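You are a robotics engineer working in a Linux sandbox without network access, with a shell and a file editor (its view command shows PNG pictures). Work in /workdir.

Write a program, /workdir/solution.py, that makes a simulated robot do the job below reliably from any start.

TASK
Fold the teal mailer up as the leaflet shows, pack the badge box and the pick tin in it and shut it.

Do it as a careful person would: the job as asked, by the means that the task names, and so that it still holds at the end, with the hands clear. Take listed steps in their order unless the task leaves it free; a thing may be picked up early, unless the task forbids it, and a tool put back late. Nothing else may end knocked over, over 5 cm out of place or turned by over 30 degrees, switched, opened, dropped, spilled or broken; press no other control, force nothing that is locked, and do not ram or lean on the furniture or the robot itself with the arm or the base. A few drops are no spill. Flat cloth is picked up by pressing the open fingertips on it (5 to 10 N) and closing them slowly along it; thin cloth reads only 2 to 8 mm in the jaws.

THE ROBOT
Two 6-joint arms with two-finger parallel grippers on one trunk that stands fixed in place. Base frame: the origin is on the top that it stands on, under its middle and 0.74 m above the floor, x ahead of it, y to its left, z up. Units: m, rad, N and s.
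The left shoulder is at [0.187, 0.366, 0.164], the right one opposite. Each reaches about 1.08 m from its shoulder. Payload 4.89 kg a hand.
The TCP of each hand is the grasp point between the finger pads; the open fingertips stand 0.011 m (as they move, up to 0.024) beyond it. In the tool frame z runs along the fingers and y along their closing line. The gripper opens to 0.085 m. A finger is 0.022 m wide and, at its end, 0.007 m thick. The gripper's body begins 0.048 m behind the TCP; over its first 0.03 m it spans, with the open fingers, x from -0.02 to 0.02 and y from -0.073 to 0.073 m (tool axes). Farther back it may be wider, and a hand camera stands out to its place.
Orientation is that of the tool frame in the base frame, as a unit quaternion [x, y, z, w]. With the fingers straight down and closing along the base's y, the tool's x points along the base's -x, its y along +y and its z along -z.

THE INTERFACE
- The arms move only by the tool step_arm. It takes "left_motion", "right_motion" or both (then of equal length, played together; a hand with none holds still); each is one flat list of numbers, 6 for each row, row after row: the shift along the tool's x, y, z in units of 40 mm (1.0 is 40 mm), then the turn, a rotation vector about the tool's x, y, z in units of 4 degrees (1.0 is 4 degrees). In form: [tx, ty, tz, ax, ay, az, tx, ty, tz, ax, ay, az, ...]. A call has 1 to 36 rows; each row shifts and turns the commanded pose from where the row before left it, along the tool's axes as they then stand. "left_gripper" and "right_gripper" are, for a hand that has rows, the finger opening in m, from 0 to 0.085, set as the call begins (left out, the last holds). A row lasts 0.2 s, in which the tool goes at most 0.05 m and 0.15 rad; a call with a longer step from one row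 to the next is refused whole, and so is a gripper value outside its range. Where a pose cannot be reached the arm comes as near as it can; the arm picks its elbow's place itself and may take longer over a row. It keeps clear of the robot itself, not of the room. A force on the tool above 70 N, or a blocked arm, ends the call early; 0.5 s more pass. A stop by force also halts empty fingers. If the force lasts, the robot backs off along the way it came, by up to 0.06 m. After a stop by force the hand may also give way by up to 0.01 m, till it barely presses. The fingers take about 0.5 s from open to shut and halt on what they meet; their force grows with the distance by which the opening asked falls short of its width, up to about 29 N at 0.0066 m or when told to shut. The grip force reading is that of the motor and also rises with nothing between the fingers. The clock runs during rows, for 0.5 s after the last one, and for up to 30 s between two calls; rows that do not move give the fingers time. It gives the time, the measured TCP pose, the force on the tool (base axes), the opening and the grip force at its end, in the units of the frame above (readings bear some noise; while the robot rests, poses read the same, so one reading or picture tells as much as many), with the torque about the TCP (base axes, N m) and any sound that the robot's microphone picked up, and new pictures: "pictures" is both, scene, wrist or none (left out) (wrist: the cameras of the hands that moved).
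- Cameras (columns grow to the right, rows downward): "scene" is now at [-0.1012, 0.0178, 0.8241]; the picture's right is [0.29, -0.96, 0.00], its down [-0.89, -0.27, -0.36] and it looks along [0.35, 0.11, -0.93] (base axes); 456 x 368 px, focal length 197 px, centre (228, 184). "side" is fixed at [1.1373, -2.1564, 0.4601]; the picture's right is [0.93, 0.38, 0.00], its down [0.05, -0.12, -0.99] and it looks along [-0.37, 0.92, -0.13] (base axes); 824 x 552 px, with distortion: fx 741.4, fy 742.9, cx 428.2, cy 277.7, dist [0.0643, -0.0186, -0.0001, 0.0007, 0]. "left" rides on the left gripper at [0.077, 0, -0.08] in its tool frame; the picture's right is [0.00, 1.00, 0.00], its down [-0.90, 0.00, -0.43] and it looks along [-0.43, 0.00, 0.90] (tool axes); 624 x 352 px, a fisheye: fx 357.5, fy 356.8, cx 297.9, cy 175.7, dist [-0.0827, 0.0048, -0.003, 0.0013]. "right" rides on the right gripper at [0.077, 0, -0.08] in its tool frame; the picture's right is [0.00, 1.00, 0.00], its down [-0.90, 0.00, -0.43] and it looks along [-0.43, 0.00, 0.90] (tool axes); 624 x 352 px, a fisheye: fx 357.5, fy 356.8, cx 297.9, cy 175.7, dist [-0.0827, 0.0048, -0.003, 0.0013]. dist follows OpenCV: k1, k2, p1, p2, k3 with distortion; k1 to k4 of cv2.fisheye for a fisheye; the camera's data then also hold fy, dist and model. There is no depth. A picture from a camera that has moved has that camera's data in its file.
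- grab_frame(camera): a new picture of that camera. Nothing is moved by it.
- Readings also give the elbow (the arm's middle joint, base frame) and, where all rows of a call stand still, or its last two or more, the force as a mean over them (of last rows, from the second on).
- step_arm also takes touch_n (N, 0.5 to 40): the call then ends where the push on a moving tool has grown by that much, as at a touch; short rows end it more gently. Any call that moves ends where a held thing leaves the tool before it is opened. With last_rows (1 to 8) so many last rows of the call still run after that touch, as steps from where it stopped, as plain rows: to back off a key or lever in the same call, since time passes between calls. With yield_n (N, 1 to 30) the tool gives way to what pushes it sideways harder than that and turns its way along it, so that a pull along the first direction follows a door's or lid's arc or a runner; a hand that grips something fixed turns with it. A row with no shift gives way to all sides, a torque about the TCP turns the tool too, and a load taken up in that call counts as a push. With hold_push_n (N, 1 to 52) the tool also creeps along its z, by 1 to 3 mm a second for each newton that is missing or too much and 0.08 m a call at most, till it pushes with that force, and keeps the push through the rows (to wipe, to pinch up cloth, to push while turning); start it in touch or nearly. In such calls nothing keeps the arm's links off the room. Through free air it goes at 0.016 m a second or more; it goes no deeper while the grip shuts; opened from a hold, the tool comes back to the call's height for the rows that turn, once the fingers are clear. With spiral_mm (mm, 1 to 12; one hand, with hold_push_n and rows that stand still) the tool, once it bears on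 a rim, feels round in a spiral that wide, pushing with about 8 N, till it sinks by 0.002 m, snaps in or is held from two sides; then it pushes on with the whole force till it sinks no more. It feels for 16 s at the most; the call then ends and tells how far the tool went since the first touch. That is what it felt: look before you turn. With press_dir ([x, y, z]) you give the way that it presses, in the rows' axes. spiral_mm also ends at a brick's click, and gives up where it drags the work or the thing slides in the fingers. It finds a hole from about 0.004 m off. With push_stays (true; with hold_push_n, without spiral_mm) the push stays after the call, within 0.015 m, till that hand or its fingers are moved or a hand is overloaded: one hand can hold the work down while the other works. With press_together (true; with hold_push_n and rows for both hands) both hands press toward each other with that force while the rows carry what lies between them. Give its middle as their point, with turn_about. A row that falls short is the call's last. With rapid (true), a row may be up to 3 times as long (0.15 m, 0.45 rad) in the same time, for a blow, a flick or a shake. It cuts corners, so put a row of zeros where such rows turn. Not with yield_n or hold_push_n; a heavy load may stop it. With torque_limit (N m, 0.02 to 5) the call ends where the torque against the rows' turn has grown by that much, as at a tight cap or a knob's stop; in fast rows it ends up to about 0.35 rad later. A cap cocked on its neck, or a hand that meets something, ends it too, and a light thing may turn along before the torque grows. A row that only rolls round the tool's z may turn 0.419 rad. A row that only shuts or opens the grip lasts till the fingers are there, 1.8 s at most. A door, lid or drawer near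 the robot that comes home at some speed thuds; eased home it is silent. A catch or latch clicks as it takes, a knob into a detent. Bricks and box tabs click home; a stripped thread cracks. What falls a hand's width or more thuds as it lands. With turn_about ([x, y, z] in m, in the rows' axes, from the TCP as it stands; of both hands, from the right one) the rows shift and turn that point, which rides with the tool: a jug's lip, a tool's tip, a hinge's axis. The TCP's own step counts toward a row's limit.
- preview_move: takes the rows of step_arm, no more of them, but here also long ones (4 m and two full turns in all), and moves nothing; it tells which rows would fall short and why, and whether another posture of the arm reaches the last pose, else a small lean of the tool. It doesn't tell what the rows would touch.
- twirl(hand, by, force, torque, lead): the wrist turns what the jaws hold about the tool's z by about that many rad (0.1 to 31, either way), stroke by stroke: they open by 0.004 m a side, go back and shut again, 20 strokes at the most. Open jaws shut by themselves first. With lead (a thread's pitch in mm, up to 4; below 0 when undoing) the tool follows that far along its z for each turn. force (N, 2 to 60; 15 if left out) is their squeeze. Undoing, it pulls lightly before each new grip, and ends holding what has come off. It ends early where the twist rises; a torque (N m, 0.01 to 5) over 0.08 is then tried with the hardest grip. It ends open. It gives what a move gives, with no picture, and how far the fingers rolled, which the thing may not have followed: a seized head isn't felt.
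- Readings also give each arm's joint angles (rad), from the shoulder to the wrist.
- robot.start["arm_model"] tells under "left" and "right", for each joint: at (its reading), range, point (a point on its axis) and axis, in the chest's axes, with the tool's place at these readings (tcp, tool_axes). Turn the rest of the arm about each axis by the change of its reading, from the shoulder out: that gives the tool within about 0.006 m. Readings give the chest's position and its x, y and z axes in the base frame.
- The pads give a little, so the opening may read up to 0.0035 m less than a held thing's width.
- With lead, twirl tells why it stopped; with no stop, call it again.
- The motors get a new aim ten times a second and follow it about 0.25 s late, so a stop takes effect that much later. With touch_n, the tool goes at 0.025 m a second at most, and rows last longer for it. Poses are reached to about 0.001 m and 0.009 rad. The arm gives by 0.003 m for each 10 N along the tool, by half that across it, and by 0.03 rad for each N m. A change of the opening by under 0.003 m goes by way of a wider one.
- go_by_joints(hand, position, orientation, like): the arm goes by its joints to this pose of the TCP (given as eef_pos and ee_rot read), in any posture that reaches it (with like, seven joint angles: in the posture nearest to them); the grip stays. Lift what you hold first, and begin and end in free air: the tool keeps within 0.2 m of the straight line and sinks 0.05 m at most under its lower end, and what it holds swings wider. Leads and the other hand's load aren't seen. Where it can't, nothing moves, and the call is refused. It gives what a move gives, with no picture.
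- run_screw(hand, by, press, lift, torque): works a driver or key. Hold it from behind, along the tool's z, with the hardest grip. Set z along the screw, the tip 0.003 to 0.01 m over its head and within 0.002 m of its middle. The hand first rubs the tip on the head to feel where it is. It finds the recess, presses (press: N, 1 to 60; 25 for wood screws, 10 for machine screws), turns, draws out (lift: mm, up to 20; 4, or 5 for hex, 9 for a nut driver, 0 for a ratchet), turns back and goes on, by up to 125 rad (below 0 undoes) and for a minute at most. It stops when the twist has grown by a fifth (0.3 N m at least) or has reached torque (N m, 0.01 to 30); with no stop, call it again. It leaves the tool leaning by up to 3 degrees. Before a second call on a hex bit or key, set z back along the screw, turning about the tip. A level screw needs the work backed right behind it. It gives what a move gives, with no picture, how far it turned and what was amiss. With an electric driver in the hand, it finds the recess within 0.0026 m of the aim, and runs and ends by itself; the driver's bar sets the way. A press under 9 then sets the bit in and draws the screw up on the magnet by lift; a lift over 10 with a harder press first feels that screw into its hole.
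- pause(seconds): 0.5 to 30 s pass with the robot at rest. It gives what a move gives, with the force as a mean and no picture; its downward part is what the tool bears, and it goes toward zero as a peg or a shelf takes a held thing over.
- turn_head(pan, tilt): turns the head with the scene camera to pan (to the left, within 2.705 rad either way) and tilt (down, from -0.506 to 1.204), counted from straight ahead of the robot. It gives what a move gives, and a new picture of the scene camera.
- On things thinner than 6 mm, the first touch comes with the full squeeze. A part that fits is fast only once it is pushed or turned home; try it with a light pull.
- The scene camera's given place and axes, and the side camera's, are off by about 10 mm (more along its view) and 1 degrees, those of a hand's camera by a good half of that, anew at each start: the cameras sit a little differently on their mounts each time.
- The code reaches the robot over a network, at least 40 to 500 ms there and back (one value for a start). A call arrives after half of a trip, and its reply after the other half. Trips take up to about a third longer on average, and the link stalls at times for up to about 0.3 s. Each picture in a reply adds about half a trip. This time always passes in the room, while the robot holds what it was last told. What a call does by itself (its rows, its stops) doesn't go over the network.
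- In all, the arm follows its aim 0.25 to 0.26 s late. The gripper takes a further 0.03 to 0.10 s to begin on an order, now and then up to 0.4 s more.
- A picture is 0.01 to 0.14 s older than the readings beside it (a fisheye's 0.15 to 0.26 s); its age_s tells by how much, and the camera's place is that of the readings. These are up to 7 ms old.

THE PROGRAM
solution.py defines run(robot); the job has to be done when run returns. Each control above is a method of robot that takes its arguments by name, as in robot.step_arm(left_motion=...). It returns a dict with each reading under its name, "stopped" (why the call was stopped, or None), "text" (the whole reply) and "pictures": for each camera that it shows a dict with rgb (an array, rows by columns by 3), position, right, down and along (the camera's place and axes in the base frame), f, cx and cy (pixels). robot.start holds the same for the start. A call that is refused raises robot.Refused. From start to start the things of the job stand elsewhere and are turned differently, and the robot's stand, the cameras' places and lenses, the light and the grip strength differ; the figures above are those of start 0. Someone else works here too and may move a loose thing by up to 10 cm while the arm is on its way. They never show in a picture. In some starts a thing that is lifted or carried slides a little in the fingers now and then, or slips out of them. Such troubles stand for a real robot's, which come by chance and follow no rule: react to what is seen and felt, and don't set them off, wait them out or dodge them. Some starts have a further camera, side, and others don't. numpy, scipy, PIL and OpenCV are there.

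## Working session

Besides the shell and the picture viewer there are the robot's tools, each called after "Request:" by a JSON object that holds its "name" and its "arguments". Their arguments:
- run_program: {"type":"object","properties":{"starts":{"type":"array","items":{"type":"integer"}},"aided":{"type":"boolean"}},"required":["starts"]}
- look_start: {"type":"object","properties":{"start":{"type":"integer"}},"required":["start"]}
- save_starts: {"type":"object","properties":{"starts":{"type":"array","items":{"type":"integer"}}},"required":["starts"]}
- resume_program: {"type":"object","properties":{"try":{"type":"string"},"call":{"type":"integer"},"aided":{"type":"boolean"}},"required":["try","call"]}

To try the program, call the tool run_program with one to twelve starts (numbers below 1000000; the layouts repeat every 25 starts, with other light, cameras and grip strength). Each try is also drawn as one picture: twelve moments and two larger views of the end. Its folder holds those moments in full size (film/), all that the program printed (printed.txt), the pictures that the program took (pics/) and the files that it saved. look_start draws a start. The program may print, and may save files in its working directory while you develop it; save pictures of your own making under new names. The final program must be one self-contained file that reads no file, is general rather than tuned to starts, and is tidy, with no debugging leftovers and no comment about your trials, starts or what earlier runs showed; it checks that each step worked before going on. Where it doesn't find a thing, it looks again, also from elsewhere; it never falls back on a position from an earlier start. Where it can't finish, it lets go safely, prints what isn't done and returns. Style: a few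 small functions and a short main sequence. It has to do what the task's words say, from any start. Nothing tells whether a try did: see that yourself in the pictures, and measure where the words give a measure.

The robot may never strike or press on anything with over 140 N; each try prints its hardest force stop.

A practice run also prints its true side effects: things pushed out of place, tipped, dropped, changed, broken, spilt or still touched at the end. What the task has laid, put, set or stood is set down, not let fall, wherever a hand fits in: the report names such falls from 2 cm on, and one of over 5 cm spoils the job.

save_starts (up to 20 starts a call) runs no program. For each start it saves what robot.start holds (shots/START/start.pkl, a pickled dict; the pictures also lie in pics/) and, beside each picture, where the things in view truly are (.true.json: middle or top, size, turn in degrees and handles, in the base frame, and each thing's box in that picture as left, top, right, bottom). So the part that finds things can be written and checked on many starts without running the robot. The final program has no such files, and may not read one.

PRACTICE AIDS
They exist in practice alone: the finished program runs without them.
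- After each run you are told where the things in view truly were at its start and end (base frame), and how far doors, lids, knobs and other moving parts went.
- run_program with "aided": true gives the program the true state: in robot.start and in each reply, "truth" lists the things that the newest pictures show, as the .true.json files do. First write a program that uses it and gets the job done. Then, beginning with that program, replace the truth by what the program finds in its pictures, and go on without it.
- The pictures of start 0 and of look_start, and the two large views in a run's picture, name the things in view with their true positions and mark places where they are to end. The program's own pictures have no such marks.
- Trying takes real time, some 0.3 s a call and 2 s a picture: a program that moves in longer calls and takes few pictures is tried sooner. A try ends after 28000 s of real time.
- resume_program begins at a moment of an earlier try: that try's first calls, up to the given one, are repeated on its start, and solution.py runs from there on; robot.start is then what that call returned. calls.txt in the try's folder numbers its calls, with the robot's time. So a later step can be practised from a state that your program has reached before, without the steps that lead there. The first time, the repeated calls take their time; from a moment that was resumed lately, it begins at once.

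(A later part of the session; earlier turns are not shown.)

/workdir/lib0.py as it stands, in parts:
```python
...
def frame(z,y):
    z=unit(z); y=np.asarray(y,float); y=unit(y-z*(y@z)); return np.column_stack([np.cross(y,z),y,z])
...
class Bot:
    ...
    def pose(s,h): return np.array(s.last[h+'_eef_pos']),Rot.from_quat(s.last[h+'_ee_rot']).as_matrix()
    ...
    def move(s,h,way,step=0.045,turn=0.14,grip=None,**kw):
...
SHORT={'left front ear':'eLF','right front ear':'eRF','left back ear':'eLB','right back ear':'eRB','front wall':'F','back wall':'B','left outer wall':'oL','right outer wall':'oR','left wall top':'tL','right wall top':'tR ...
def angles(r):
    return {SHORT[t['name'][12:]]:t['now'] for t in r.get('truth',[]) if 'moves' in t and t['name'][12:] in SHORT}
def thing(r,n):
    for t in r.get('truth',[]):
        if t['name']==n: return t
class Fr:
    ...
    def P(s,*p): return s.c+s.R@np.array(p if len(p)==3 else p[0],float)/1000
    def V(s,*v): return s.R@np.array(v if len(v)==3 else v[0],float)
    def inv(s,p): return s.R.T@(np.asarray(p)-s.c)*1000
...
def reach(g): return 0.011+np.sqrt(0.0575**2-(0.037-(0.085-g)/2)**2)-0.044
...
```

View /workdir/tmp/s.png

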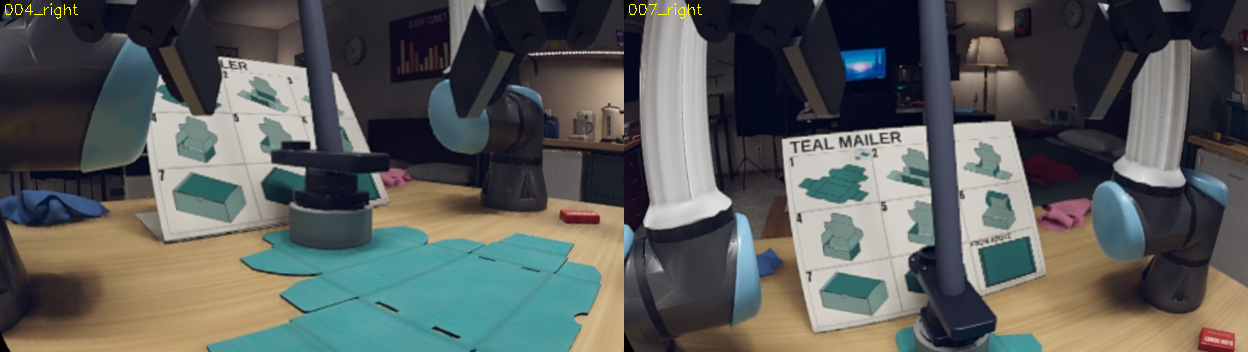

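```bash
cd /workdir; cat > solution.py <<'EOF'
exec(open('/workdir/lib0.py').read())
def run(robot):
    b=Bot(robot); B=Fr([0.287,-0.214],129)
    R=frame([0,0,-1],B.V(0,1,0))
    if R[:,0]@B.V(1,0,0)>0: R=frame([0,0,-1],B.V(0,-1,0))
    b.move('right',[(B.P(-36,0,200),R),(B.P(-36,0,60),R)],grip=0.07)
    b.move('right',[(B.P(-36,0,24),R)]*3,step=0.01)
    b.move('right',[(B.P(-36,0,24),R)]*4,grip=0.0); print(b.last['right_finger_gap'])
    f0=robot.pause(seconds=2)['right_force']
    b.move('right',[(B.P(-36,0,100),R)]); print('weight',f0,robot.pause(seconds=5)['right_force'])
    R2=Rot.from_euler('z',180-129,degrees=True).as_matrix()@R
    for z in (0.04,0.095,0.14):
        b.move('right',[((0.2,0,0.12),R2),((0.17,0,z),R2),((0.17,0,z),R2)])
        b.move('right',[((0.09,0,z),R2)],touch_n=3,step=0.004); print(z,b.last['right_eef_pos'],b.last['right_force'],thing(robot.grab_frame(camera='scene'),'badge box'))
        robot.grab_frame(camera='right')
        b.move('right',[((0.17,0,z),R2)])
EOF
```

```text
(no output)
```

Request:
{"name": "run_program", "arguments": {"starts": [19], "aided": true}}

```text
start 19: the program ran to its end; ended at 40 s after 21 calls; force stops 0; side effects: none; picture: runs/016_start19/film.png
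truly, at the start (base frame, m): teal mailer middle [0.465, -0.003, 0.002], turned 73.0 degrees; badge box middle [0.287, -0.214, 0.009], turned 129.0 degrees; teal mailer inside top [0.462, -0.002, 0.003], turned 73.0 degrees; pick tin middle [0.616, 0.456, 0.008], turned -43.0 degrees; teal mailer left front ear middle [0.512, -0.125, 0.002], turned to 0.0 degrees (shut 90.0, open 0.0); teal mailer front wall middle [0.544, -0.027, 0.002], turned to 0.0 degrees (shut 90.0, open 0.0); teal mailer left outer wall middle [0.432, -0.111, 0.002], turned to -0.0 degrees (shut 90.0, open 0.0); teal mailer right inner wall middle [0.518, 0.167, 0.002], turned to 0.0 degrees (shut 90.0, open 0.0); teal mailer left wall top middle [0.423, -0.143, 0.002], turned to 0.0 degrees (shut 90.0, open 0.0); teal mailer right wall top middle [0.508, 0.136, 0.002], turned to 0.0 degrees (shut 90.0, open 0.0); teal mailer left inner wall middle [0.413, -0.173, 0.002], turned to 0.0 degrees (shut 90.0, open 0.0); teal mailer right outer wall middle [0.499, 0.105, 0.002], turned to -0.0 degrees (shut 90.0, open 0.0); teal mailer right front ear middle [0.573, 0.072, 0.002], turned to 0.0 degrees (shut 90.0, open 0.0); teal mailer right back ear middle [0.419, 0.119, 0.002], turned to 0.0 degrees (shut 90.0, open 0.0); teal mailer left back ear middle [0.358, -0.078, 0.002], turned to 0.0 degrees (shut 90.0, open 0.0); teal mailer back wall middle [0.387, 0.021, 0.002], turned to -0.0 degrees (shut 90.0, open 0.0)
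truly, at the end (base frame, m): teal mailer middle [0.465, -0.003, 0.002], turned 73.0 degrees; badge box middle [0.243, -0.13, 0.009], turned 131.0 degrees; teal mailer inside top [0.462, -0.002, 0.003], turned 73.0 degrees; pick tin middle [0.616, 0.456, 0.008], turned -43.0 degrees; teal mailer tuck flap middle [0.237, 0.067, 0.002], turned to -0.1 degrees (shut 90.0, open 0.0); teal mailer left lid wing middle [0.282, -0.045, 0.002], turned to 0.0 degrees (shut 90.0, open 0.0); teal mailer lid middle [0.31, 0.045, 0.002], turned to 0.0 degrees (shut 90.0, open 0.0); teal mailer left back ear middle [0.358, -0.078, 0.002], turned to 0.0 degrees (shut 90.0, open 0.0); leaflet middle [0.189, 0.252, 0.133], turned 61.0 degrees; teal mailer right lid wing middle [0.337, 0.134, 0.002], turned to 0.0 degrees (shut 90.0, open 0.0); teal mailer back wall middle [0.387, 0.021, 0.002], turned to -0.0 degrees (shut 90.0, open 0.0); teal mailer right inner wall middle [0.518, 0.167, 0.002], turned to 0.0 degrees (shut 90.0, open 0.0); teal mailer right wall top middle [0.508, 0.136, 0.002], turned to 0.0 degrees (shut 90.0, open 0.0); teal mailer right back ear middle [0.419, 0.119, 0.002], turned to 0.0 degrees (shut 90.0, open 0.0); teal mailer left outer wall middle [0.432, -0.111, 0.002], turned to -0.0 degrees (shut 90.0, open 0.0); teal mailer right outer wall middle [0.499, 0.105, 0.002], turned to -0.0 degrees (shut 90.0, open 0.0)
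truly, parts that move: teal mailer left front ear turns from 90 (shut) to 0 (open) degrees: 0 at the start, 0 to 0 on the way, 0 at the end; teal mailer front wall turns from 90 (shut) to 0 (open) degrees: 0 at the start, 0 to 0 on the way, 0 at the end; teal mailer left outer wall turns from 90 (shut) to 0 (open) degrees: -0 at the start, -0 to -0 on the way, -0 at the end; teal mailer right inner wall turns from 90 (shut) to 0 (open) degrees: 0 at the start, 0 to 0 on the way, 0 at the end; teal mailer left wall top turns from 90 (shut) to 0 (open) degrees: 0 at the start, 0 to 0 on the way, 0 at the end; teal mailer right wall top turns from 90 (shut) to 0 (open) degrees: 0 at the start, 0 to 0 on the way, 0 at the end; teal mailer left inner wall turns from 90 (shut) to 0 (open) degrees: 0 at the start, 0 to 0 on the way, 0 at the end; teal mailer right outer wall turns from 90 (shut) to 0 (open) degrees: -0 at the start, -0 to -0 on the way, -0 at the end
0.0
weight [0.5, 0.0, 0.4] [0.1, 0.3, 0.1]
stopped stopped in row 8 (right hand): the force on the tool changed by as much as was asked; the commanded pose now lies on the row's line, as far along as the tool got
0.04 [0.1482, 0.0006, 0.041] [-0.4, -0.8, -0.4] {'name': 'badge box', 'centre': [0.243, -0.13, 0.009], 'size': [0.092, 0.05, 0.017], 'yaw': 131.0, 'tilt': 0, 'foot_top_z': [0.0, 0.017]}
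0.095 [0.0902, -0.0002, 0.0951] [1.1, -0.2, 0.4] {'name': 'badge box', 'centre': [0.243, -0.13, 0.009], 'size': [0.092, 0.05, 0.017], 'yaw': 131.0, 'tilt': 0, 'foot_top_z': [0.0, 0.017]}
0.14 [0.0904, -0.001, 0.1401] [0.0, 0.3, 0.0] {'name': 'badge box', 'centre': [0.243, -0.13, 0.009], 'size': [0.092, 0.05, 0.017], 'yaw': 131.0, 'tilt': 0, 'foot_top_z': [0.0, 0.017]}
```

```bash
cd /workdir; sed -i 's/B=Fr(\[0.287,-0.214\],129)/B=Fr([0.243,-0.13],131)/' solution.py; sed -i 's/(0.09,0,z)/(0.07,0,z)/' solution.py; tail -1 runs/016_start19/calls.txt
```

```text
21 40.4 s step_arm
```

Request:
{"name": "resume_program", "arguments": {"try": "runs/016_start19", "call": 21, "aided": true}}

```text
start 19: the program ran to its end; ended at 77 s after 21 calls; force stops 0; side effects: badge box is still touched; picture: runs/017_start19/film.png
truly, at the start (base frame, m): teal mailer middle [0.465, -0.003, 0.002], turned 73.0 degrees; badge box middle [0.287, -0.214, 0.009], turned 129.0 degrees; teal mailer inside top [0.462, -0.002, 0.003], turned 73.0 degrees; pick tin middle [0.616, 0.456, 0.008], turned -43.0 degrees; teal mailer left front ear middle [0.512, -0.125, 0.002], turned to 0.0 degrees (shut 90.0, open 0.0); teal mailer front wall middle [0.544, -0.027, 0.002], turned to 0.0 degrees (shut 90.0, open 0.0); teal mailer left outer wall middle [0.432, -0.111, 0.002], turned to -0.0 degrees (shut 90.0, open 0.0); teal mailer right inner wall middle [0.518, 0.167, 0.002], turned to 0.0 degrees (shut 90.0, open 0.0); teal mailer left wall top middle [0.423, -0.143, 0.002], turned to 0.0 degrees (shut 90.0, open 0.0); teal mailer right wall top middle [0.508, 0.136, 0.002], turned to 0.0 degrees (shut 90.0, open 0.0); teal mailer left inner wall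 middle [0.413, -0.173, 0.002], turned to 0.0 degrees (shut 90.0, open 0.0); teal mailer right outer wall middle [0.499, 0.105, 0.002], turned to -0.0 degrees (shut 90.0, open 0.0); teal mailer right front ear middle [0.573, 0.072, 0.002], turned to 0.0 degrees (shut 90.0, open 0.0); teal mailer right back ear middle [0.419, 0.119, 0.002], turned to 0.0 degrees (shut 90.0, open 0.0); teal mailer left back ear middle [0.358, -0.078, 0.002], turned to 0.0 degrees (shut 90.0, open 0.0); teal mailer back wall middle [0.387, 0.021, 0.002], turned to -0.0 degrees (shut 90.0, open 0.0)
truly, at the end (base frame, m): teal mailer middle [0.465, -0.003, 0.002], turned 73.0 degrees; badge box middle [0.133, -0.001, 0.124], turned -178.0 degrees; teal mailer inside top [0.462, -0.002, 0.003], turned 73.0 degrees; pick tin middle [0.616, 0.456, 0.008], turned -43.0 degrees; teal mailer tuck flap middle [0.237, 0.067, 0.002], turned to -0.1 degrees (shut 90.0, open 0.0); teal mailer left lid wing middle [0.282, -0.045, 0.002], turned to 0.0 degrees (shut 90.0, open 0.0); teal mailer lid middle [0.31, 0.045, 0.002], turned to 0.0 degrees (shut 90.0, open 0.0); teal mailer left back ear middle [0.358, -0.078, 0.002], turned to 0.0 degrees (shut 90.0, open 0.0); teal mailer right lid wing middle [0.337, 0.134, 0.002], turned to 0.0 degrees (shut 90.0, open 0.0); teal mailer back wall middle [0.387, 0.021, 0.002], turned to -0.0 degrees (shut 90.0, open 0.0); leaflet middle [0.182, 0.258, 0.133], turned 58.0 degrees; teal mailer right inner wall middle [0.518, 0.167, 0.002], turned to 0.0 degrees (shut 90.0, open 0.0); teal mailer right back ear middle [0.419, 0.119, 0.002], turned to 0.0 degrees (shut 90.0, open 0.0); teal mailer right wall top middle [0.508, 0.136, 0.002], turned to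 0.0 degrees (shut 90.0, open 0.0); teal mailer left outer wall middle [0.432, -0.111, 0.002], turned to -0.0 degrees (shut 90.0, open 0.0); teal mailer left wall top middle [0.423, -0.143, 0.002], turned to 0.0 degrees (shut 90.0, open 0.0)
truly, parts that move: teal mailer left front ear turns from 90 (shut) to 0 (open) degrees: 0 at the start, 0 to 0 on the way, 0 at the end; teal mailer front wall turns from 90 (shut) to 0 (open) degrees: 0 at the start, 0 to 0 on the way, 0 at the end; teal mailer left outer wall turns from 90 (shut) to 0 (open) degrees: -0 at the start, -0 to -0 on the way, -0 at the end; teal mailer right inner wall turns from 90 (shut) to 0 (open) degrees: 0 at the start, 0 to 0 on the way, 0 at the end; teal mailer left wall top turns from 90 (shut) to 0 (open) degrees: 0 at the start, 0 to 0 on the way, 0 at the end; teal mailer right wall top turns from 90 (shut) to 0 (open) degrees: 0 at the start, 0 to 0 on the way, 0 at the end; teal mailer left inner wall turns from 90 (shut) to 0 (open) degrees: 0 at the start, 0 to 0 on the way, 0 at the end; teal mailer right outer wall turns from 90 (shut) to 0 (open) degrees: -0 at the start, -0 to -0 on the way, -0 at the end
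0.0493
weight [0.5, 1.4, 0.2] [-0.4, 0.5, -0.1]
stopped stopped in row 6 (right hand): the force on the tool changed by as much as was asked; the commanded pose now lies on the row's line, as far along as the tool got
0.04 [0.1548, 0.0006, 0.0401] [0.0, 0.0, -0.1] {'name': 'badge box', 'centre': [0.116, 0.0, 0.024], 'size': [0.092, 0.05, 0.017], 'yaw': -178.0, 'tilt': 0, 'foot_top_z': [0.015, 0.033]}
stopped stopped in row 16 (right hand): the force on the tool changed by as much as was asked; the commanded pose now lies on the row's line, as far along as the tool got
0.095 [0.114, -0.001, 0.0955] [1.9, 0.2, -0.6] {'name': 'badge box', 'centre': [0.075, -0.002, 0.079], 'size': [0.092, 0.05, 0.017], 'yaw': -178.0, 'tilt': 0, 'foot_top_z': [0.071, 0.088]}
stopped stopped in row 20 (right hand): the force on the tool changed by as much as was asked; the commanded pose now lies on the row's line, as far along as the tool got
0.14 [0.0961, -0.0014, 0.1402] [1.3, -0.1, 0.4] {'name': 'badge box', 'centre': [0.057, -0.003, 0.124], 'size': [0.092, 0.05, 0.017], 'yaw': -178.0, 'tilt': 0, 'foot_top_z': [0.115, 0.132]}
```

```bash
cd /workdir; tail -1 runs/014_start4/calls.txt; cat >> lib0.py <<'EOF'
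PIV={'F':(0,-52.5),'B':(0,52.5),'oL':(-83,0),'oR':(83,0)}
def fit_truth(r,old=None):
    A=[];Bq=[]
    for t in r.get('truth',[]):
        if t['name']=='teal mailer': A.append((0,0));Bq.append(t['centre'][:2]); yaw=t['yaw']
        elif 'moves' in t and SHORT.get(t['name'][12:]) in PIV: A.append(PIV[SHORT[t['name'][12:]]]);Bq.append(t['pivot'][:2])
    if not A: return old
    A=np.array(A)/1000;Bq=np.array(Bq); a=A-A.mean(0); q=Bq-Bq.mean(0)
    ys=[]; 
    if len(A)>2: ys.append((np.degrees(np.arctan2((a[:,0]*q[:,1]-a[:,1]*q[:,0]).sum(),(a*q).sum())),1.))
    m=thing(r,'teal mailer')
    if m: ys.append((m['yaw'],0.7))
    for t in r.get('truth',[]):
        if 'moves' in t and SHORT.get(t['name'][12:])=='oR': ys.append((np.degrees(np.arctan2(t['axis'][1],t['axis'][0]))+90,1.5))
        if 'moves' in t and SHORT.get(t['name'][12:])=='oL': ys.append((np.degrees(np.arctan2(t['axis'][1],t['axis'][0]))-90,1.5))
    z=sum(w*np.exp(1j*np.radians(y)) for y,w in ys); yaw=np.degrees(np.angle(z)); F=Fr((0,0),yaw)
    return Fr(Bq.mean(0)-F.R[:2,:2]@A.mean(0),yaw)
class X:
    """experiment helper in mailer mm"""
    def __init__(s,robot,cam='scene'):
        s.r=robot; s.b=Bot(robot); s.G={h:(robot.start[h+'_finger_gap'] if robot.start[h+'_finger_gap']>0.002 else 0.0) for h in('left','right')}; s.G={h:min(g,0.085) for h,g in s.G.items()}; s.M=None; s.look(cam)
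    def look(s,cam='scene'):
        r=s.r.grab_frame(camera=cam); s.M=fit_truth(r,s.M); s.b.last=dict(s.b.last,truth=r['truth']); return r
    def R(s,lean,y,cam):
        a=np.radians(np.hypot(*lean)); d=np.array([*lean,0])/max(np.hypot(*lean),1e-9)
        R=frame(-s.M.V(d*np.sin(a)+np.array([0,0,np.cos(a)])),s.M.V(y))
        return R if R[:,0]@s.M.V(cam)>0 else frame(R[:,2],-R[:,1])
    def tip(s,h,pts,R,g=None,off=(0,0,0),**kw):
        if g is not None: s.G[h]=g/1000
        Rs=R if isinstance(R,list) else [R]*len(pts)
        way=[(s.M.P(q)-Q[:,2]*reach(s.G[h])-Q@np.array(off)/1000,Q) for q,Q in zip(pts,Rs)]
        r=s.b.move(h,way,grip=float(s.G[h]),**kw)
        if r['stopped'] and 'held thing' in r['stopped']: r=s.b.move(h,way,grip=float(s.G[h]),**kw)
        return r
    def show(s,tag,h='right'):
        b=s.b;M=s.M;r=b.last; p,R=b.pose(h); m=thing(r,'teal mailer')
        f=lambda v,k=0:'('+' '.join(f'{x:.{k}f}' for x in v)+')'
        print(tag,h[0],f(M.inv(p+R[:,2]*reach(r[h+'_finger_gap']))),f"g{r[h+'_finger_gap']*1000:.0f}",'F'+f(M.R.T@r[h+'_force'],1),' '.join(f'{k}={v:.0f}' for k,v in sorted(angles(r).items()) if abs(v)>1),(f(M.inv(m['centre']))+f"{m['yaw']:.0f}/{m['tilt']:.0f}") if m else '',r.get('sound') or [l for l in r['text'].split('\n') if 'click' in l or 'thud' in l] or '')
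EOF
cat > solution.py <<'EOF'
exec(open('/workdir/lib0.py').read())
def run(robot):
    x=X(robot); x.look('right'); print(x.M.c,x.M.R[:,0])
    R=x.R((0,0),(0,1,0),(-1,0,0))
    x.tip('right',[(-33,-135,90),(-110,-135,90),(-115,-105,60),(-115,-105,27)],R,g=38,step=0.02); x.look('right'); x.show('start')
    def pos(e):
        E=np.radians(e); d=np.array([-np.cos(E),np.sin(E)]); n=np.array([np.sin(E),np.cos(E)])
        c=np.array([-79.5,-55.5])+36*d-1.5*n-np.array([11*np.clip(n[0]*4,-1,1),6.5*np.clip(n[1]*4,-1,1)])
        return (c[0],c[1]-19-6.5,27)
    last=-40
    for e in (0,45,90,125):
        x.tip('right',[pos(a) for a in np.linspace(last,e,6)],R); last=e; x.show(f'e{e}')
    q=pos(125)
    for g in (28,18,10,0):
        x.tip('right',[(-45,-57+max(g,6)/2,27)]*3,R,g=g,step=0.006); x.show(f'g{g}')
    x.tip('right',[(-40,-52,27)]*3,R,g=12); x.tip('right',[(-40,-52,100)]*2,R,step=0.01); x.look('right'); x.show('off')
    R=x.R((4,0),(1,0,0),(0,-1,0)); R=x.R((-4,0),(1,0,0),(0,-1,0)); s=np.sign(R[:,1]@x.M.V(1,0,0)); off=(0,-30*s,0)
    x.tip('right',[(-218,0,100),(-218,0,10)]+[(-218,0,-0.8)]*3,R,g=60,off=off,step=0.02); x.look('right'); x.show('down')
    X0=-209
    while X0<-200:
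        x.tip('right',[(X0,0,-0.8)]*2,R,off=off,step=0.003); x.show(f'X{X0}')
        if -(x.M.R.T@x.b.last['right_force'])[0]>6: break
        X0+=1
    for k in range(0,90,15):
        x.tip('right',[(X0+59*(1-np.cos(A)),0,-0.8+59*np.sin(A)-max(0,np.degrees(A)-35)*0.25) for A in np.radians(k+np.arange(3,16,3))],R,off=off); x.show(f'lift {k+15}')
    x.tip('right',[(-218,0,80)],R,off=off,step=0.01); x.look('right'); x.show('off')
EOF
```

```text
59 136.9 s grab_frame
```

Request:
{"name": "resume_program", "arguments": {"try": "runs/014_start4", "call": 59, "aided": true}}

```text
start 4: the program ran to its end; ended at 182 s after 34 calls; force stops 0; side effects: mailer is still touched; picture: runs/018_start4/film.png
truly, at the start (base frame, m): teal mailer middle [0.301, 0.001, 0.002], turned 112.0 degrees; badge box middle [0.221, -0.269, 0.009], turned -117.0 degrees; teal mailer inside top [0.297, 0.0, 0.003], turned 112.0 degrees; pick tin middle [0.378, 0.355, 0.008], turned -39.0 degrees; teal mailer left inner wall middle [0.369, -0.163, 0.002], turned to 0.0 degrees (shut 90.0, open 0.0); teal mailer left front ear middle [0.415, -0.063, 0.002], turned to -0.0 degrees (shut 90.0, open 0.0); teal mailer left wall top middle [0.357, -0.133, 0.002], turned to 0.0 degrees (shut 90.0, open 0.0); teal mailer left outer wall middle [0.344, -0.103, 0.002], turned to -0.0 degrees (shut 90.0, open 0.0); teal mailer left back ear middle [0.266, -0.124, 0.002], turned to 0.0 degrees (shut 90.0, open 0.0); teal mailer front wall middle [0.377, 0.033, 0.002], turned to 0.0 degrees (shut 90.0, open 0.0)
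truly, at the end (base frame, m): teal mailer middle [0.298, -0.002, 0.002], turned 109.0 degrees; badge box middle [0.221, -0.269, 0.009], turned -117.0 degrees; teal mailer inside top [0.294, -0.003, 0.003], turned 109.0 degrees; pick tin middle [0.378, 0.355, 0.008], turned -39.0 degrees; teal mailer right back ear middle [0.188, 0.069, 0.002], turned to 0.1 degrees (shut 90.0, open 0.0); teal mailer right outer wall middle [0.261, 0.105, 0.002], turned to 0.2 degrees (shut 90.0, open 0.0); teal mailer back wall middle [0.221, -0.029, 0.002], turned to 0.1 degrees (shut 90.0, open 0.0); teal mailer right wall top middle [0.25, 0.136, 0.002], turned to -0.0 degrees (shut 90.0, open 0.0); teal mailer right front ear middle [0.33, 0.114, 0.028], turned to -35.5 degrees (shut 90.0, open 0.0); teal mailer front wall middle [0.35, 0.017, 0.031], turned to 85.3 degrees (shut 90.0, open 0.0); teal mailer right inner wall middle [0.239, 0.166, 0.002], turned to -0.0 degrees (shut 90.0, open 0.0); teal mailer right lid wing middle [0.114, 0.033, 0.002], turned to 0.0 degrees (shut 90.0, open 0.0); teal mailer lid middle [0.145, -0.056, 0.002], turned to -0.1 degrees (shut 90.0, open 0.0); teal mailer left front ear middle [0.354, -0.063, 0.031], turned to 97.9 degrees (shut 90.0, open 0.0); teal mailer left back ear middle [0.256, -0.125, 0.002], turned to 0.1 degrees (shut 90.0, open 0.0); teal mailer left outer wall middle [0.336, -0.108, 0.002], turned to 0.0 degrees (shut 90.0, open 0.0)
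truly, parts that move: teal mailer left inner wall turns from 90 (shut) to 0 (open) degrees: 0 at the start, 0 to 0 on the way, -0 at the end; teal mailer left front ear turns from 90 (shut) to 0 (open) degrees: -0 at the start, -75 to 172 on the way, 97.9 at the end; teal mailer left wall top turns from 90 (shut) to 0 (open) degrees: 0 at the start, 0 to 0 on the way, -0 at the end; teal mailer left outer wall turns from 90 (shut) to 0 (open) degrees: -0 at the start, -0 to 0.1 on the way, 0 at the end; teal mailer left back ear turns from 90 (shut) to 0 (open) degrees: 0 at the start, 0 to 0.1 on the way, 0.1 at the end; teal mailer front wall turns from 90 (shut) to 0 (open) degrees: 0 at the start, 0 to 160.3 on the way, 85.3 at the end; teal mailer right outer wall turns from 90 (shut) to 0 (open) degrees: 0.1 at the start, 0.1 to 0.2 on the way, 0.2 at the end; teal mailer right wall top turns from 90 (shut) to 0 (open) degrees: -0 at the start, -0 to -0 on the way, -0 at the end
[ 0.2974 -0.0016  0.    ] [-0.3304  0.9438  0.    ]
start r (-116 -104 32) g40 F(-2.5 -2.7 9.1) F=79 eLF=-24 eRF=-36 (-0 -0 2)109/0 
e0 r (-116 -89 26) g38 F(0.1 0.1 -0.2) F=89 eLF=-2 eRF=-36 (-0 -0 2)109/0 
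e45 r (-117 -63 27) g38 F(-1.3 -0.3 -0.1) F=90 eLF=37 eRF=-36 (-0 -0 2)109/0 
e90 r (-92 -44 27) g38 F(-0.8 -0.4 0.0) F=91 eLF=90 eRF=-36 (-0 -0 2)109/0 
e125 r (-72 -43 27) g38 F(-1.9 0.4 1.3) F=89 eLF=126 eRF=-36 (-0 -0 2)109/0 
g28 r (-46 -43 26) g28 F(-0.1 0.6 0.5) F=87 eLF=150 eRF=-36 (-0 -0 2)109/0 
g18 r (-46 -47 26) g18 F(0.5 -0.1 0.4) F=87 eLF=162 eRF=-36 (-0 -0 2)109/0 
g10 r (-46 -51 26) g10 F(1.2 2.1 1.0) F=88 eLF=172 eRF=-36 (-0 -0 2)109/0 
g0 r (-45 -51 26) g9 F(1.5 5.8 1.6) F=89 eLF=172 eRF=-36 (1 -1 2)110/0 
off r (-41 -50 100) g12 F(-0.6 -0.6 0.2) F=85 eLF=98 eRF=-36 (-0 0 2)109/0 
down r (-177 -4 103) g60 F(-0.3 0.6 -0.6) F=85 eLF=98 eRF=-36 (-0 0 2)109/0 
X-209 r (-169 -4 103) g60 F(0.4 -0.3 -0.2) F=85 eLF=98 eRF=-36 (-0 0 2)109/0 
X-208 r (-168 -4 103) g60 F(-0.5 0.1 -0.3) F=85 eLF=98 eRF=-36 (-0 0 2)109/0 
X-207 r (-167 -4 102) g60 F(0.7 0.5 0.5) F=85 eLF=98 eRF=-36 (-0 0 2)109/0 
X-206 r (-166 -4 102) g60 F(0.7 -0.8 -0.4) F=85 eLF=98 eRF=-36 (-0 0 2)109/0 
X-205 r (-165 -4 102) g60 F(0.1 -0.1 -1.3) F=85 eLF=98 eRF=-36 (-0 0 2)109/0 
X-204 r (-164 -4 102) g60 F(-0.6 -0.5 0.2) F=85 eLF=98 eRF=-36 (-0 0 2)109/0 
X-203 r (-163 -4 102) g60 F(-1.0 0.6 -0.3) F=85 eLF=98 eRF=-36 (-0 0 2)109/0 
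X-202 r (-162 -4 102) g60 F(-0.1 -0.3 0.5) F=85 eLF=98 eRF=-36 (-0 0 2)109/0 
X-201 r (-161 -5 102) g60 F(0.2 -0.1 0.6) F=85 eLF=98 eRF=-36 (-0 0 2)109/0 
lift 15 r (-157 -5 117) g60 F(-1.3 0.3 0.3) F=85 eLF=98 eRF=-36 (-0 0 2)109/0 
lift 30 r (-151 -6 132) g60 F(-0.8 0.1 0.4) F=85 eLF=98 eRF=-36 (-0 0 2)109/0 
lift 45 r (-142 -8 141) g60 F(-0.5 0.6 -0.1) F=85 eLF=98 eRF=-36 (-0 0 2)109/0 
lift 60 r (-131 -9 147) g60 F(-0.3 -0.1 -0.9) F=85 eLF=98 eRF=-36 (-0 0 2)109/0 
lift 75 r (-115 -11 148) g60 F(-0.4 0.3 -1.2) F=85 eLF=98 eRF=-36 (-0 0 2)109/0 
lift 90 r (-101 -12 147) g60 F(-0.2 -0.2 1.5) F=85 eLF=98 eRF=-36 (-0 0 2)109/0 
off r (-178 -3 182) g60 F(0.1 -0.0 0.6) F=85 eLF=98 eRF=-36 (-0 1 2)109/0
```

```bash
cd /workdir; ls; ls runs; cat lib0.py; cat solution.py
```

```text
lib0.py
pics
rect.py
runs
sheet.py
shots
solution.py
start0
tmp
tops.py
002_start1
004_start11
005_start4
006_start4
007_start4
008_start4
009_start4
010_start4
011_start4
012_start4
013_start4
014_start4
015_start15
016_start19
017_start19
018_start4
import numpy as np, cv2, json
from scipy.spatial.transform import Rotation as Rot, Slerp
np.set_printoptions(precision=4, suppress=True, linewidth=200)
def unit(v):
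    v=np.asarray(v,float); return v/np.linalg.norm(v)
def frame(z,y):
    z=unit(z); y=np.asarray(y,float); y=unit(y-z*(y@z)); return np.column_stack([np.cross(y,z),y,z])
CAM_P=np.array([0.077,0,-0.08]); CAM_R=np.column_stack([[0,1,0],[-0.9023,0,-0.4311],[-0.4311,0,0.9023]])
def cam_pose(eye,target,right):
    a=unit(np.subtract(target,eye)); r=np.asarray(right,float); r=unit(r-a*(r@a)); d=np.cross(a,r)
    R=np.column_stack([r,d,a])@CAM_R.T
    return np.asarray(eye)-R@CAM_P,R
class Bot:
    def __init__(s,robot):
        s.r=robot; s.last=robot.start; s.cmd={}
        for h in('left','right'): s.sync(h)
    def pose(s,h): return np.array(s.last[h+'_eef_pos']),Rot.from_quat(s.last[h+'_ee_rot']).as_matrix()
    def sync(s,h): s.cmd[h]=s.pose(h)
    def rows(s,h,way,step=0.045,turn=0.14):
        p,R=s.cmd[h]; out=[]
        for q,Q in way:
            q=np.asarray(q,float); Q=R if Q is None else Q
            rv=Rot.from_matrix(R.T@Q).as_rotvec()
            n=max(1,int(np.ceil(max(np.linalg.norm(q-p)/step,np.linalg.norm(rv)/turn))))
            dp=(q-p)/n; dR=Rot.from_rotvec(rv/n).as_matrix()
            for i in range(n):
                out.append(np.r_[R.T@dp/0.04,rv/n/np.radians(4)]); R=R@dR; p=p+dp
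        return out,(p,R)
    def move(s,h,way,step=0.045,turn=0.14,grip=None,**kw):
        rows,end=s.rows(h,way,step,turn)
        for i in range(0,len(rows),36):
            a={h+'_motion':[float(x) for x in np.ravel(rows[i:i+36])]}
            if grip is not None: a[h+'_gripper']=grip
            s.last=s.r.step_arm(**a,**kw)
            if s.last['stopped']: print('stopped',s.last['stopped']); s.sync(h); return s.last
        s.cmd[h]=end
        return s.last
    def joints(s,h,p,R,**kw):
        s.last=s.r.go_by_joints(hand=h,position=[float(x) for x in p],orientation=[float(x) for x in Rot.from_matrix(R).as_quat()],**kw); s.sync(h); return s.last
def project(pic,P,corr=None):
    C=np.column_stack([pic['right'],pic['down'],pic['along']]); o=np.array(pic['position'])
    if corr is not None:
        o=o+C@corr[:3]; C=C@Rot.from_rotvec(corr[3:6]).as_matrix()
    q=(np.asarray(P)-o)@C
    x,y=q[...,0]/q[...,2],q[...,1]/q[...,2]
    m=pic.get('model'); r=np.hypot(x,y)+1e-12
    if m=='fisheye':
        k=pic['dist']; th=np.arctan2(np.hypot(q[...,0],q[...,1]),q[...,2]); t2=th*th
        s=th*(1+t2*(k[0]+t2*(k[1]+t2*(k[2]+t2*k[3]))))/(np.hypot(q[...,0],q[...,1])+1e-12); x,y=q[...,0]*s,q[...,1]*s
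    elif m=='radial':
        k=pic['dist']; r2=r*r; s=1+r2*(k[0]+r2*(k[1]+r2*k[4])); x,y=x*s+2*k[2]*x*y+k[3]*(r2+2*x*x),y*s+k[2]*(r2+2*y*y)+2*k[3]*x*y
    return np.stack([pic['cx']+pic['f']*x,pic['cy']+pic.get('fy',pic['f'])*y],-1)
SHORT={'left front ear':'eLF','right front ear':'eRF','left back ear':'eLB','right back ear':'eRB','front wall':'F','back wall':'B','left outer wall':'oL','right outer wall':'oR','left wall top':'tL','right wall top':'tR','left inner wall':'iL','right inner wall':'iR','lid':'lid','tuck flap':'tuck','left lid wing':'wL','right lid wing':'wR'}
def angles(r):
    return {SHORT[t['name'][12:]]:t['now'] for t in r.get('truth',[]) if 'moves' in t and t['name'][12:] in SHORT}
def thing(r,n):
    for t in r.get('truth',[]):
        if t['name']==n: return t
class Fr:
    def __init__(s,c,yaw):
        a=np.radians(yaw); s.c=np.array([c[0],c[1],0.]); s.R=np.array([[np.cos(a),-np.sin(a),0],[np.sin(a),np.cos(a),0],[0,0,1]])
    def P(s,*p): return s.c+s.R@np.array(p if len(p)==3 else p[0],float)/1000
    def V(s,*v): return s.R@np.array(v if len(v)==3 else v[0],float)
    def inv(s,p): return s.R.T@(np.asarray(p)-s.c)*1000
def show(b,M,tag,h='right',r=None):
    r=r or b.last; p,R=b.pose(h); m=thing(r,'teal mailer')
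    print(tag,h[0],np.round(M.inv(p+R[:,2]*0.024),1),'F',np.round(M.R.T@b.last[h+'_force'],1),{k:v for k,v in angles(r).items() if abs(v)>0.4},m and (m['centre'],m['yaw'],m['tilt']))
def reach(g): return 0.011+np.sqrt(0.0575**2-(0.037-(0.085-g)/2)**2)-0.044
def show(b,M,tag,h='right',r=None):
    r=r or b.last; p,R=b.pose(h); m=thing(r,'teal mailer')
    print(tag,h[0],np.round(M.inv(p+R[:,2]*reach(b.last[h+'_finger_gap'])),1),'F',np.round(M.R.T@b.last[h+'_force'],1),' '.join(f'{k}={v:g}' for k,v in angles(r).items() if abs(v)>0.4),m and (np.round(M.inv(m['centre']),0),m['yaw'],m['tilt']))
PIV={'F':(0,-52.5),'B':(0,52.5),'oL':(-83,0),'oR':(83,0)}
def fit_truth(r,old=None):
    A=[];Bq=[]
    for t in r.get('truth',[]):
        if t['name']=='teal mailer': A.append((0,0));Bq.append(t['centre'][:2]); yaw=t['yaw']
        elif 'moves' in t and SHORT.get(t['name'][12:]) in PIV: A.append(PIV[SHORT[t['name'][12:]]]);Bq.append(t['pivot'][:2])
    if not A: return old
    A=np.array(A)/1000;Bq=np.array(Bq); a=A-A.mean(0); q=Bq-Bq.mean(0)
    ys=[]; 
    if len(A)>2: ys.append((np.degrees(np.arctan2((a[:,0]*q[:,1]-a[:,1]*q[:,0]).sum(),(a*q).sum())),1.))
    m=thing(r,'teal mailer')
    if m: ys.append((m['yaw'],0.7))
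    for t in r.get('truth',[]):
        if 'moves' in t and SHORT.get(t['name'][12:])=='oR': ys.append((np.degrees(np.arctan2(t['axis'][1],t['axis'][0]))+90,1.5))
        if 'moves' in t and SHORT.get(t['name'][12:])=='oL': ys.append((np.degrees(np.arctan2(t['axis'][1],t['axis'][0]))-90,1.5))
    z=sum(w*np.exp(1j*np.radians(y)) for y,w in ys); yaw=np.degrees(np.angle(z)); F=Fr((0,0),yaw)
    return Fr(Bq.mean(0)-F.R[:2,:2]@A.mean(0),yaw)
class X:
    """experiment helper in mailer mm"""
    def __init__(s,robot,cam='scene'):
        s.r=robot; s.b=Bot(robot); s.G={h:(robot.start[h+'_finger_gap'] if robot.start[h+'_finger_gap']>0.002 else 0.0) for h in('left','right')}; s.G={h:min(g,0.085) for h,g in s.G.items()}; s.M=None; s.look(cam)
    def look(s,cam='scene'):
        r=s.r.grab_frame(camera=cam); s.M=fit_truth(r,s.M); s.b.last=dict(s.b.last,truth=r['truth']); return r
    def R(s,lean,y,cam):
        a=np.radians(np.hypot(*lean)); d=np.array([*lean,0])/max(np.hypot(*lean),1e-9)
        R=frame(-s.M.V(d*np.sin(a)+np.array([0,0,np.cos(a)])),s.M.V(y))
        return R if R[:,0]@s.M.V(cam)>0 else frame(R[:,2],-R[:,1])
    def tip(s,h,pts,R,g=None,off=(0,0,0),**kw):
        if g is not None: s.G[h]=g/1000
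        Rs=R if isinstance(R,list) else [R]*len(pts)
        way=[(s.M.P(q)-Q[:,2]*reach(s.G[h])-Q@np.array(off)/1000,Q) for q,Q in zip(pts,Rs)]
        r=s.b.move(h,way,grip=float(s.G[h]),**kw)
        if r['stopped'] and 'held thing' in r['stopped']: r=s.b.move(h,way,grip=float(s.G[h]),**kw)
        return r
    def show(s,tag,h='right'):
        b=s.b;M=s.M;r=b.last; p,R=b.pose(h); m=thing(r,'teal mailer')
        f=lambda v,k=0:'('+' '.join(f'{x:.{k}f}' for x in v)+')'
        print(tag,h[0],f(M.inv(p+R[:,2]*reach(r[h+'_finger_gap']))),f"g{r[h+'_finger_gap']*1000:.0f}",'F'+f(M.R.T@r[h+'_force'],1),' '.join(f'{k}={v:.0f}' for k,v in sorted(angles(r).items()) if abs(v)>1),(f(M.inv(m['centre']))+f"{m['yaw']:.0f}/{m['tilt']:.0f}") if m else '',r.get('sound') or [l for l in r['text'].split('\n') if 'click' in l or 'thud' in l] or '')
exec(open('/workdir/lib0.py').read())
def run(robot):
    x=X(robot); x.look('right'); print(x.M.c,x.M.R[:,0])
    R=x.R((0,0),(0,1,0),(-1,0,0))
    x.tip('right',[(-33,-135,90),(-110,-135,90),(-115,-105,60),(-115,-105,27)],R,g=38,step=0.02); x.look('right'); x.show('start')
    def pos(e):
        E=np.radians(e); d=np.array([-np.cos(E),np.sin(E)]); n=np.array([np.sin(E),np.cos(E)])
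        c=np.array([-79.5,-55.5])+36*d-1.5*n-np.array([11*np.clip(n[0]*4,-1,1),6.5*np.clip(n[1]*4,-1,1)])
        return (c[0],c[1]-19-6.5,27)
    last=-40
    for e in (0,45,90,125):
        x.tip('right',[pos(a) for a in np.linspace(last,e,6)],R); last=e; x.show(f'e{e}')
    q=pos(125)
    for g in (28,18,10,0):
        x.tip('right',[(-45,-57+max(g,6)/2,27)]*3,R,g=g,step=0.006); x.show(f'g{g}')
    x.tip('right',[(-40,-52,27)]*3,R,g=12); x.tip('right',[(-40,-52,100)]*2,R,step=0.01); x.look('right'); x.show('off')
    R=x.R((4,0),(1,0,0),(0,-1,0)); R=x.R((-4,0),(1,0,0),(0,-1,0)); s=np.sign(R[:,1]@x.M.V(1,0,0)); off=(0,-30*s,0)
    x.tip('right',[(-218,0,100),(-218,0,10)]+[(-218,0,-0.8)]*3,R,g=60,off=off,step=0.02); x.look('right'); x.show('down')
    X0=-209
    while X0<-200:
        x.tip('right',[(X0,0,-0.8)]*2,R,off=off,step=0.003); x.show(f'X{X0}')
        if -(x.M.R.T@x.b.last['right_force'])[0]>6: break
        X0+=1
    for k in range(0,90,15):
        x.tip('right',[(X0+59*(1-np.cos(A)),0,-0.8+59*np.sin(A)-max(0,np.degrees(A)-35)*0.25) for A in np.radians(k+np.arange(3,16,3))],R,off=off); x.show(f'lift {k+15}')
    x.tip('right',[(-218,0,80)],R,off=off,step=0.01); x.look('right'); x.show('off')
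```

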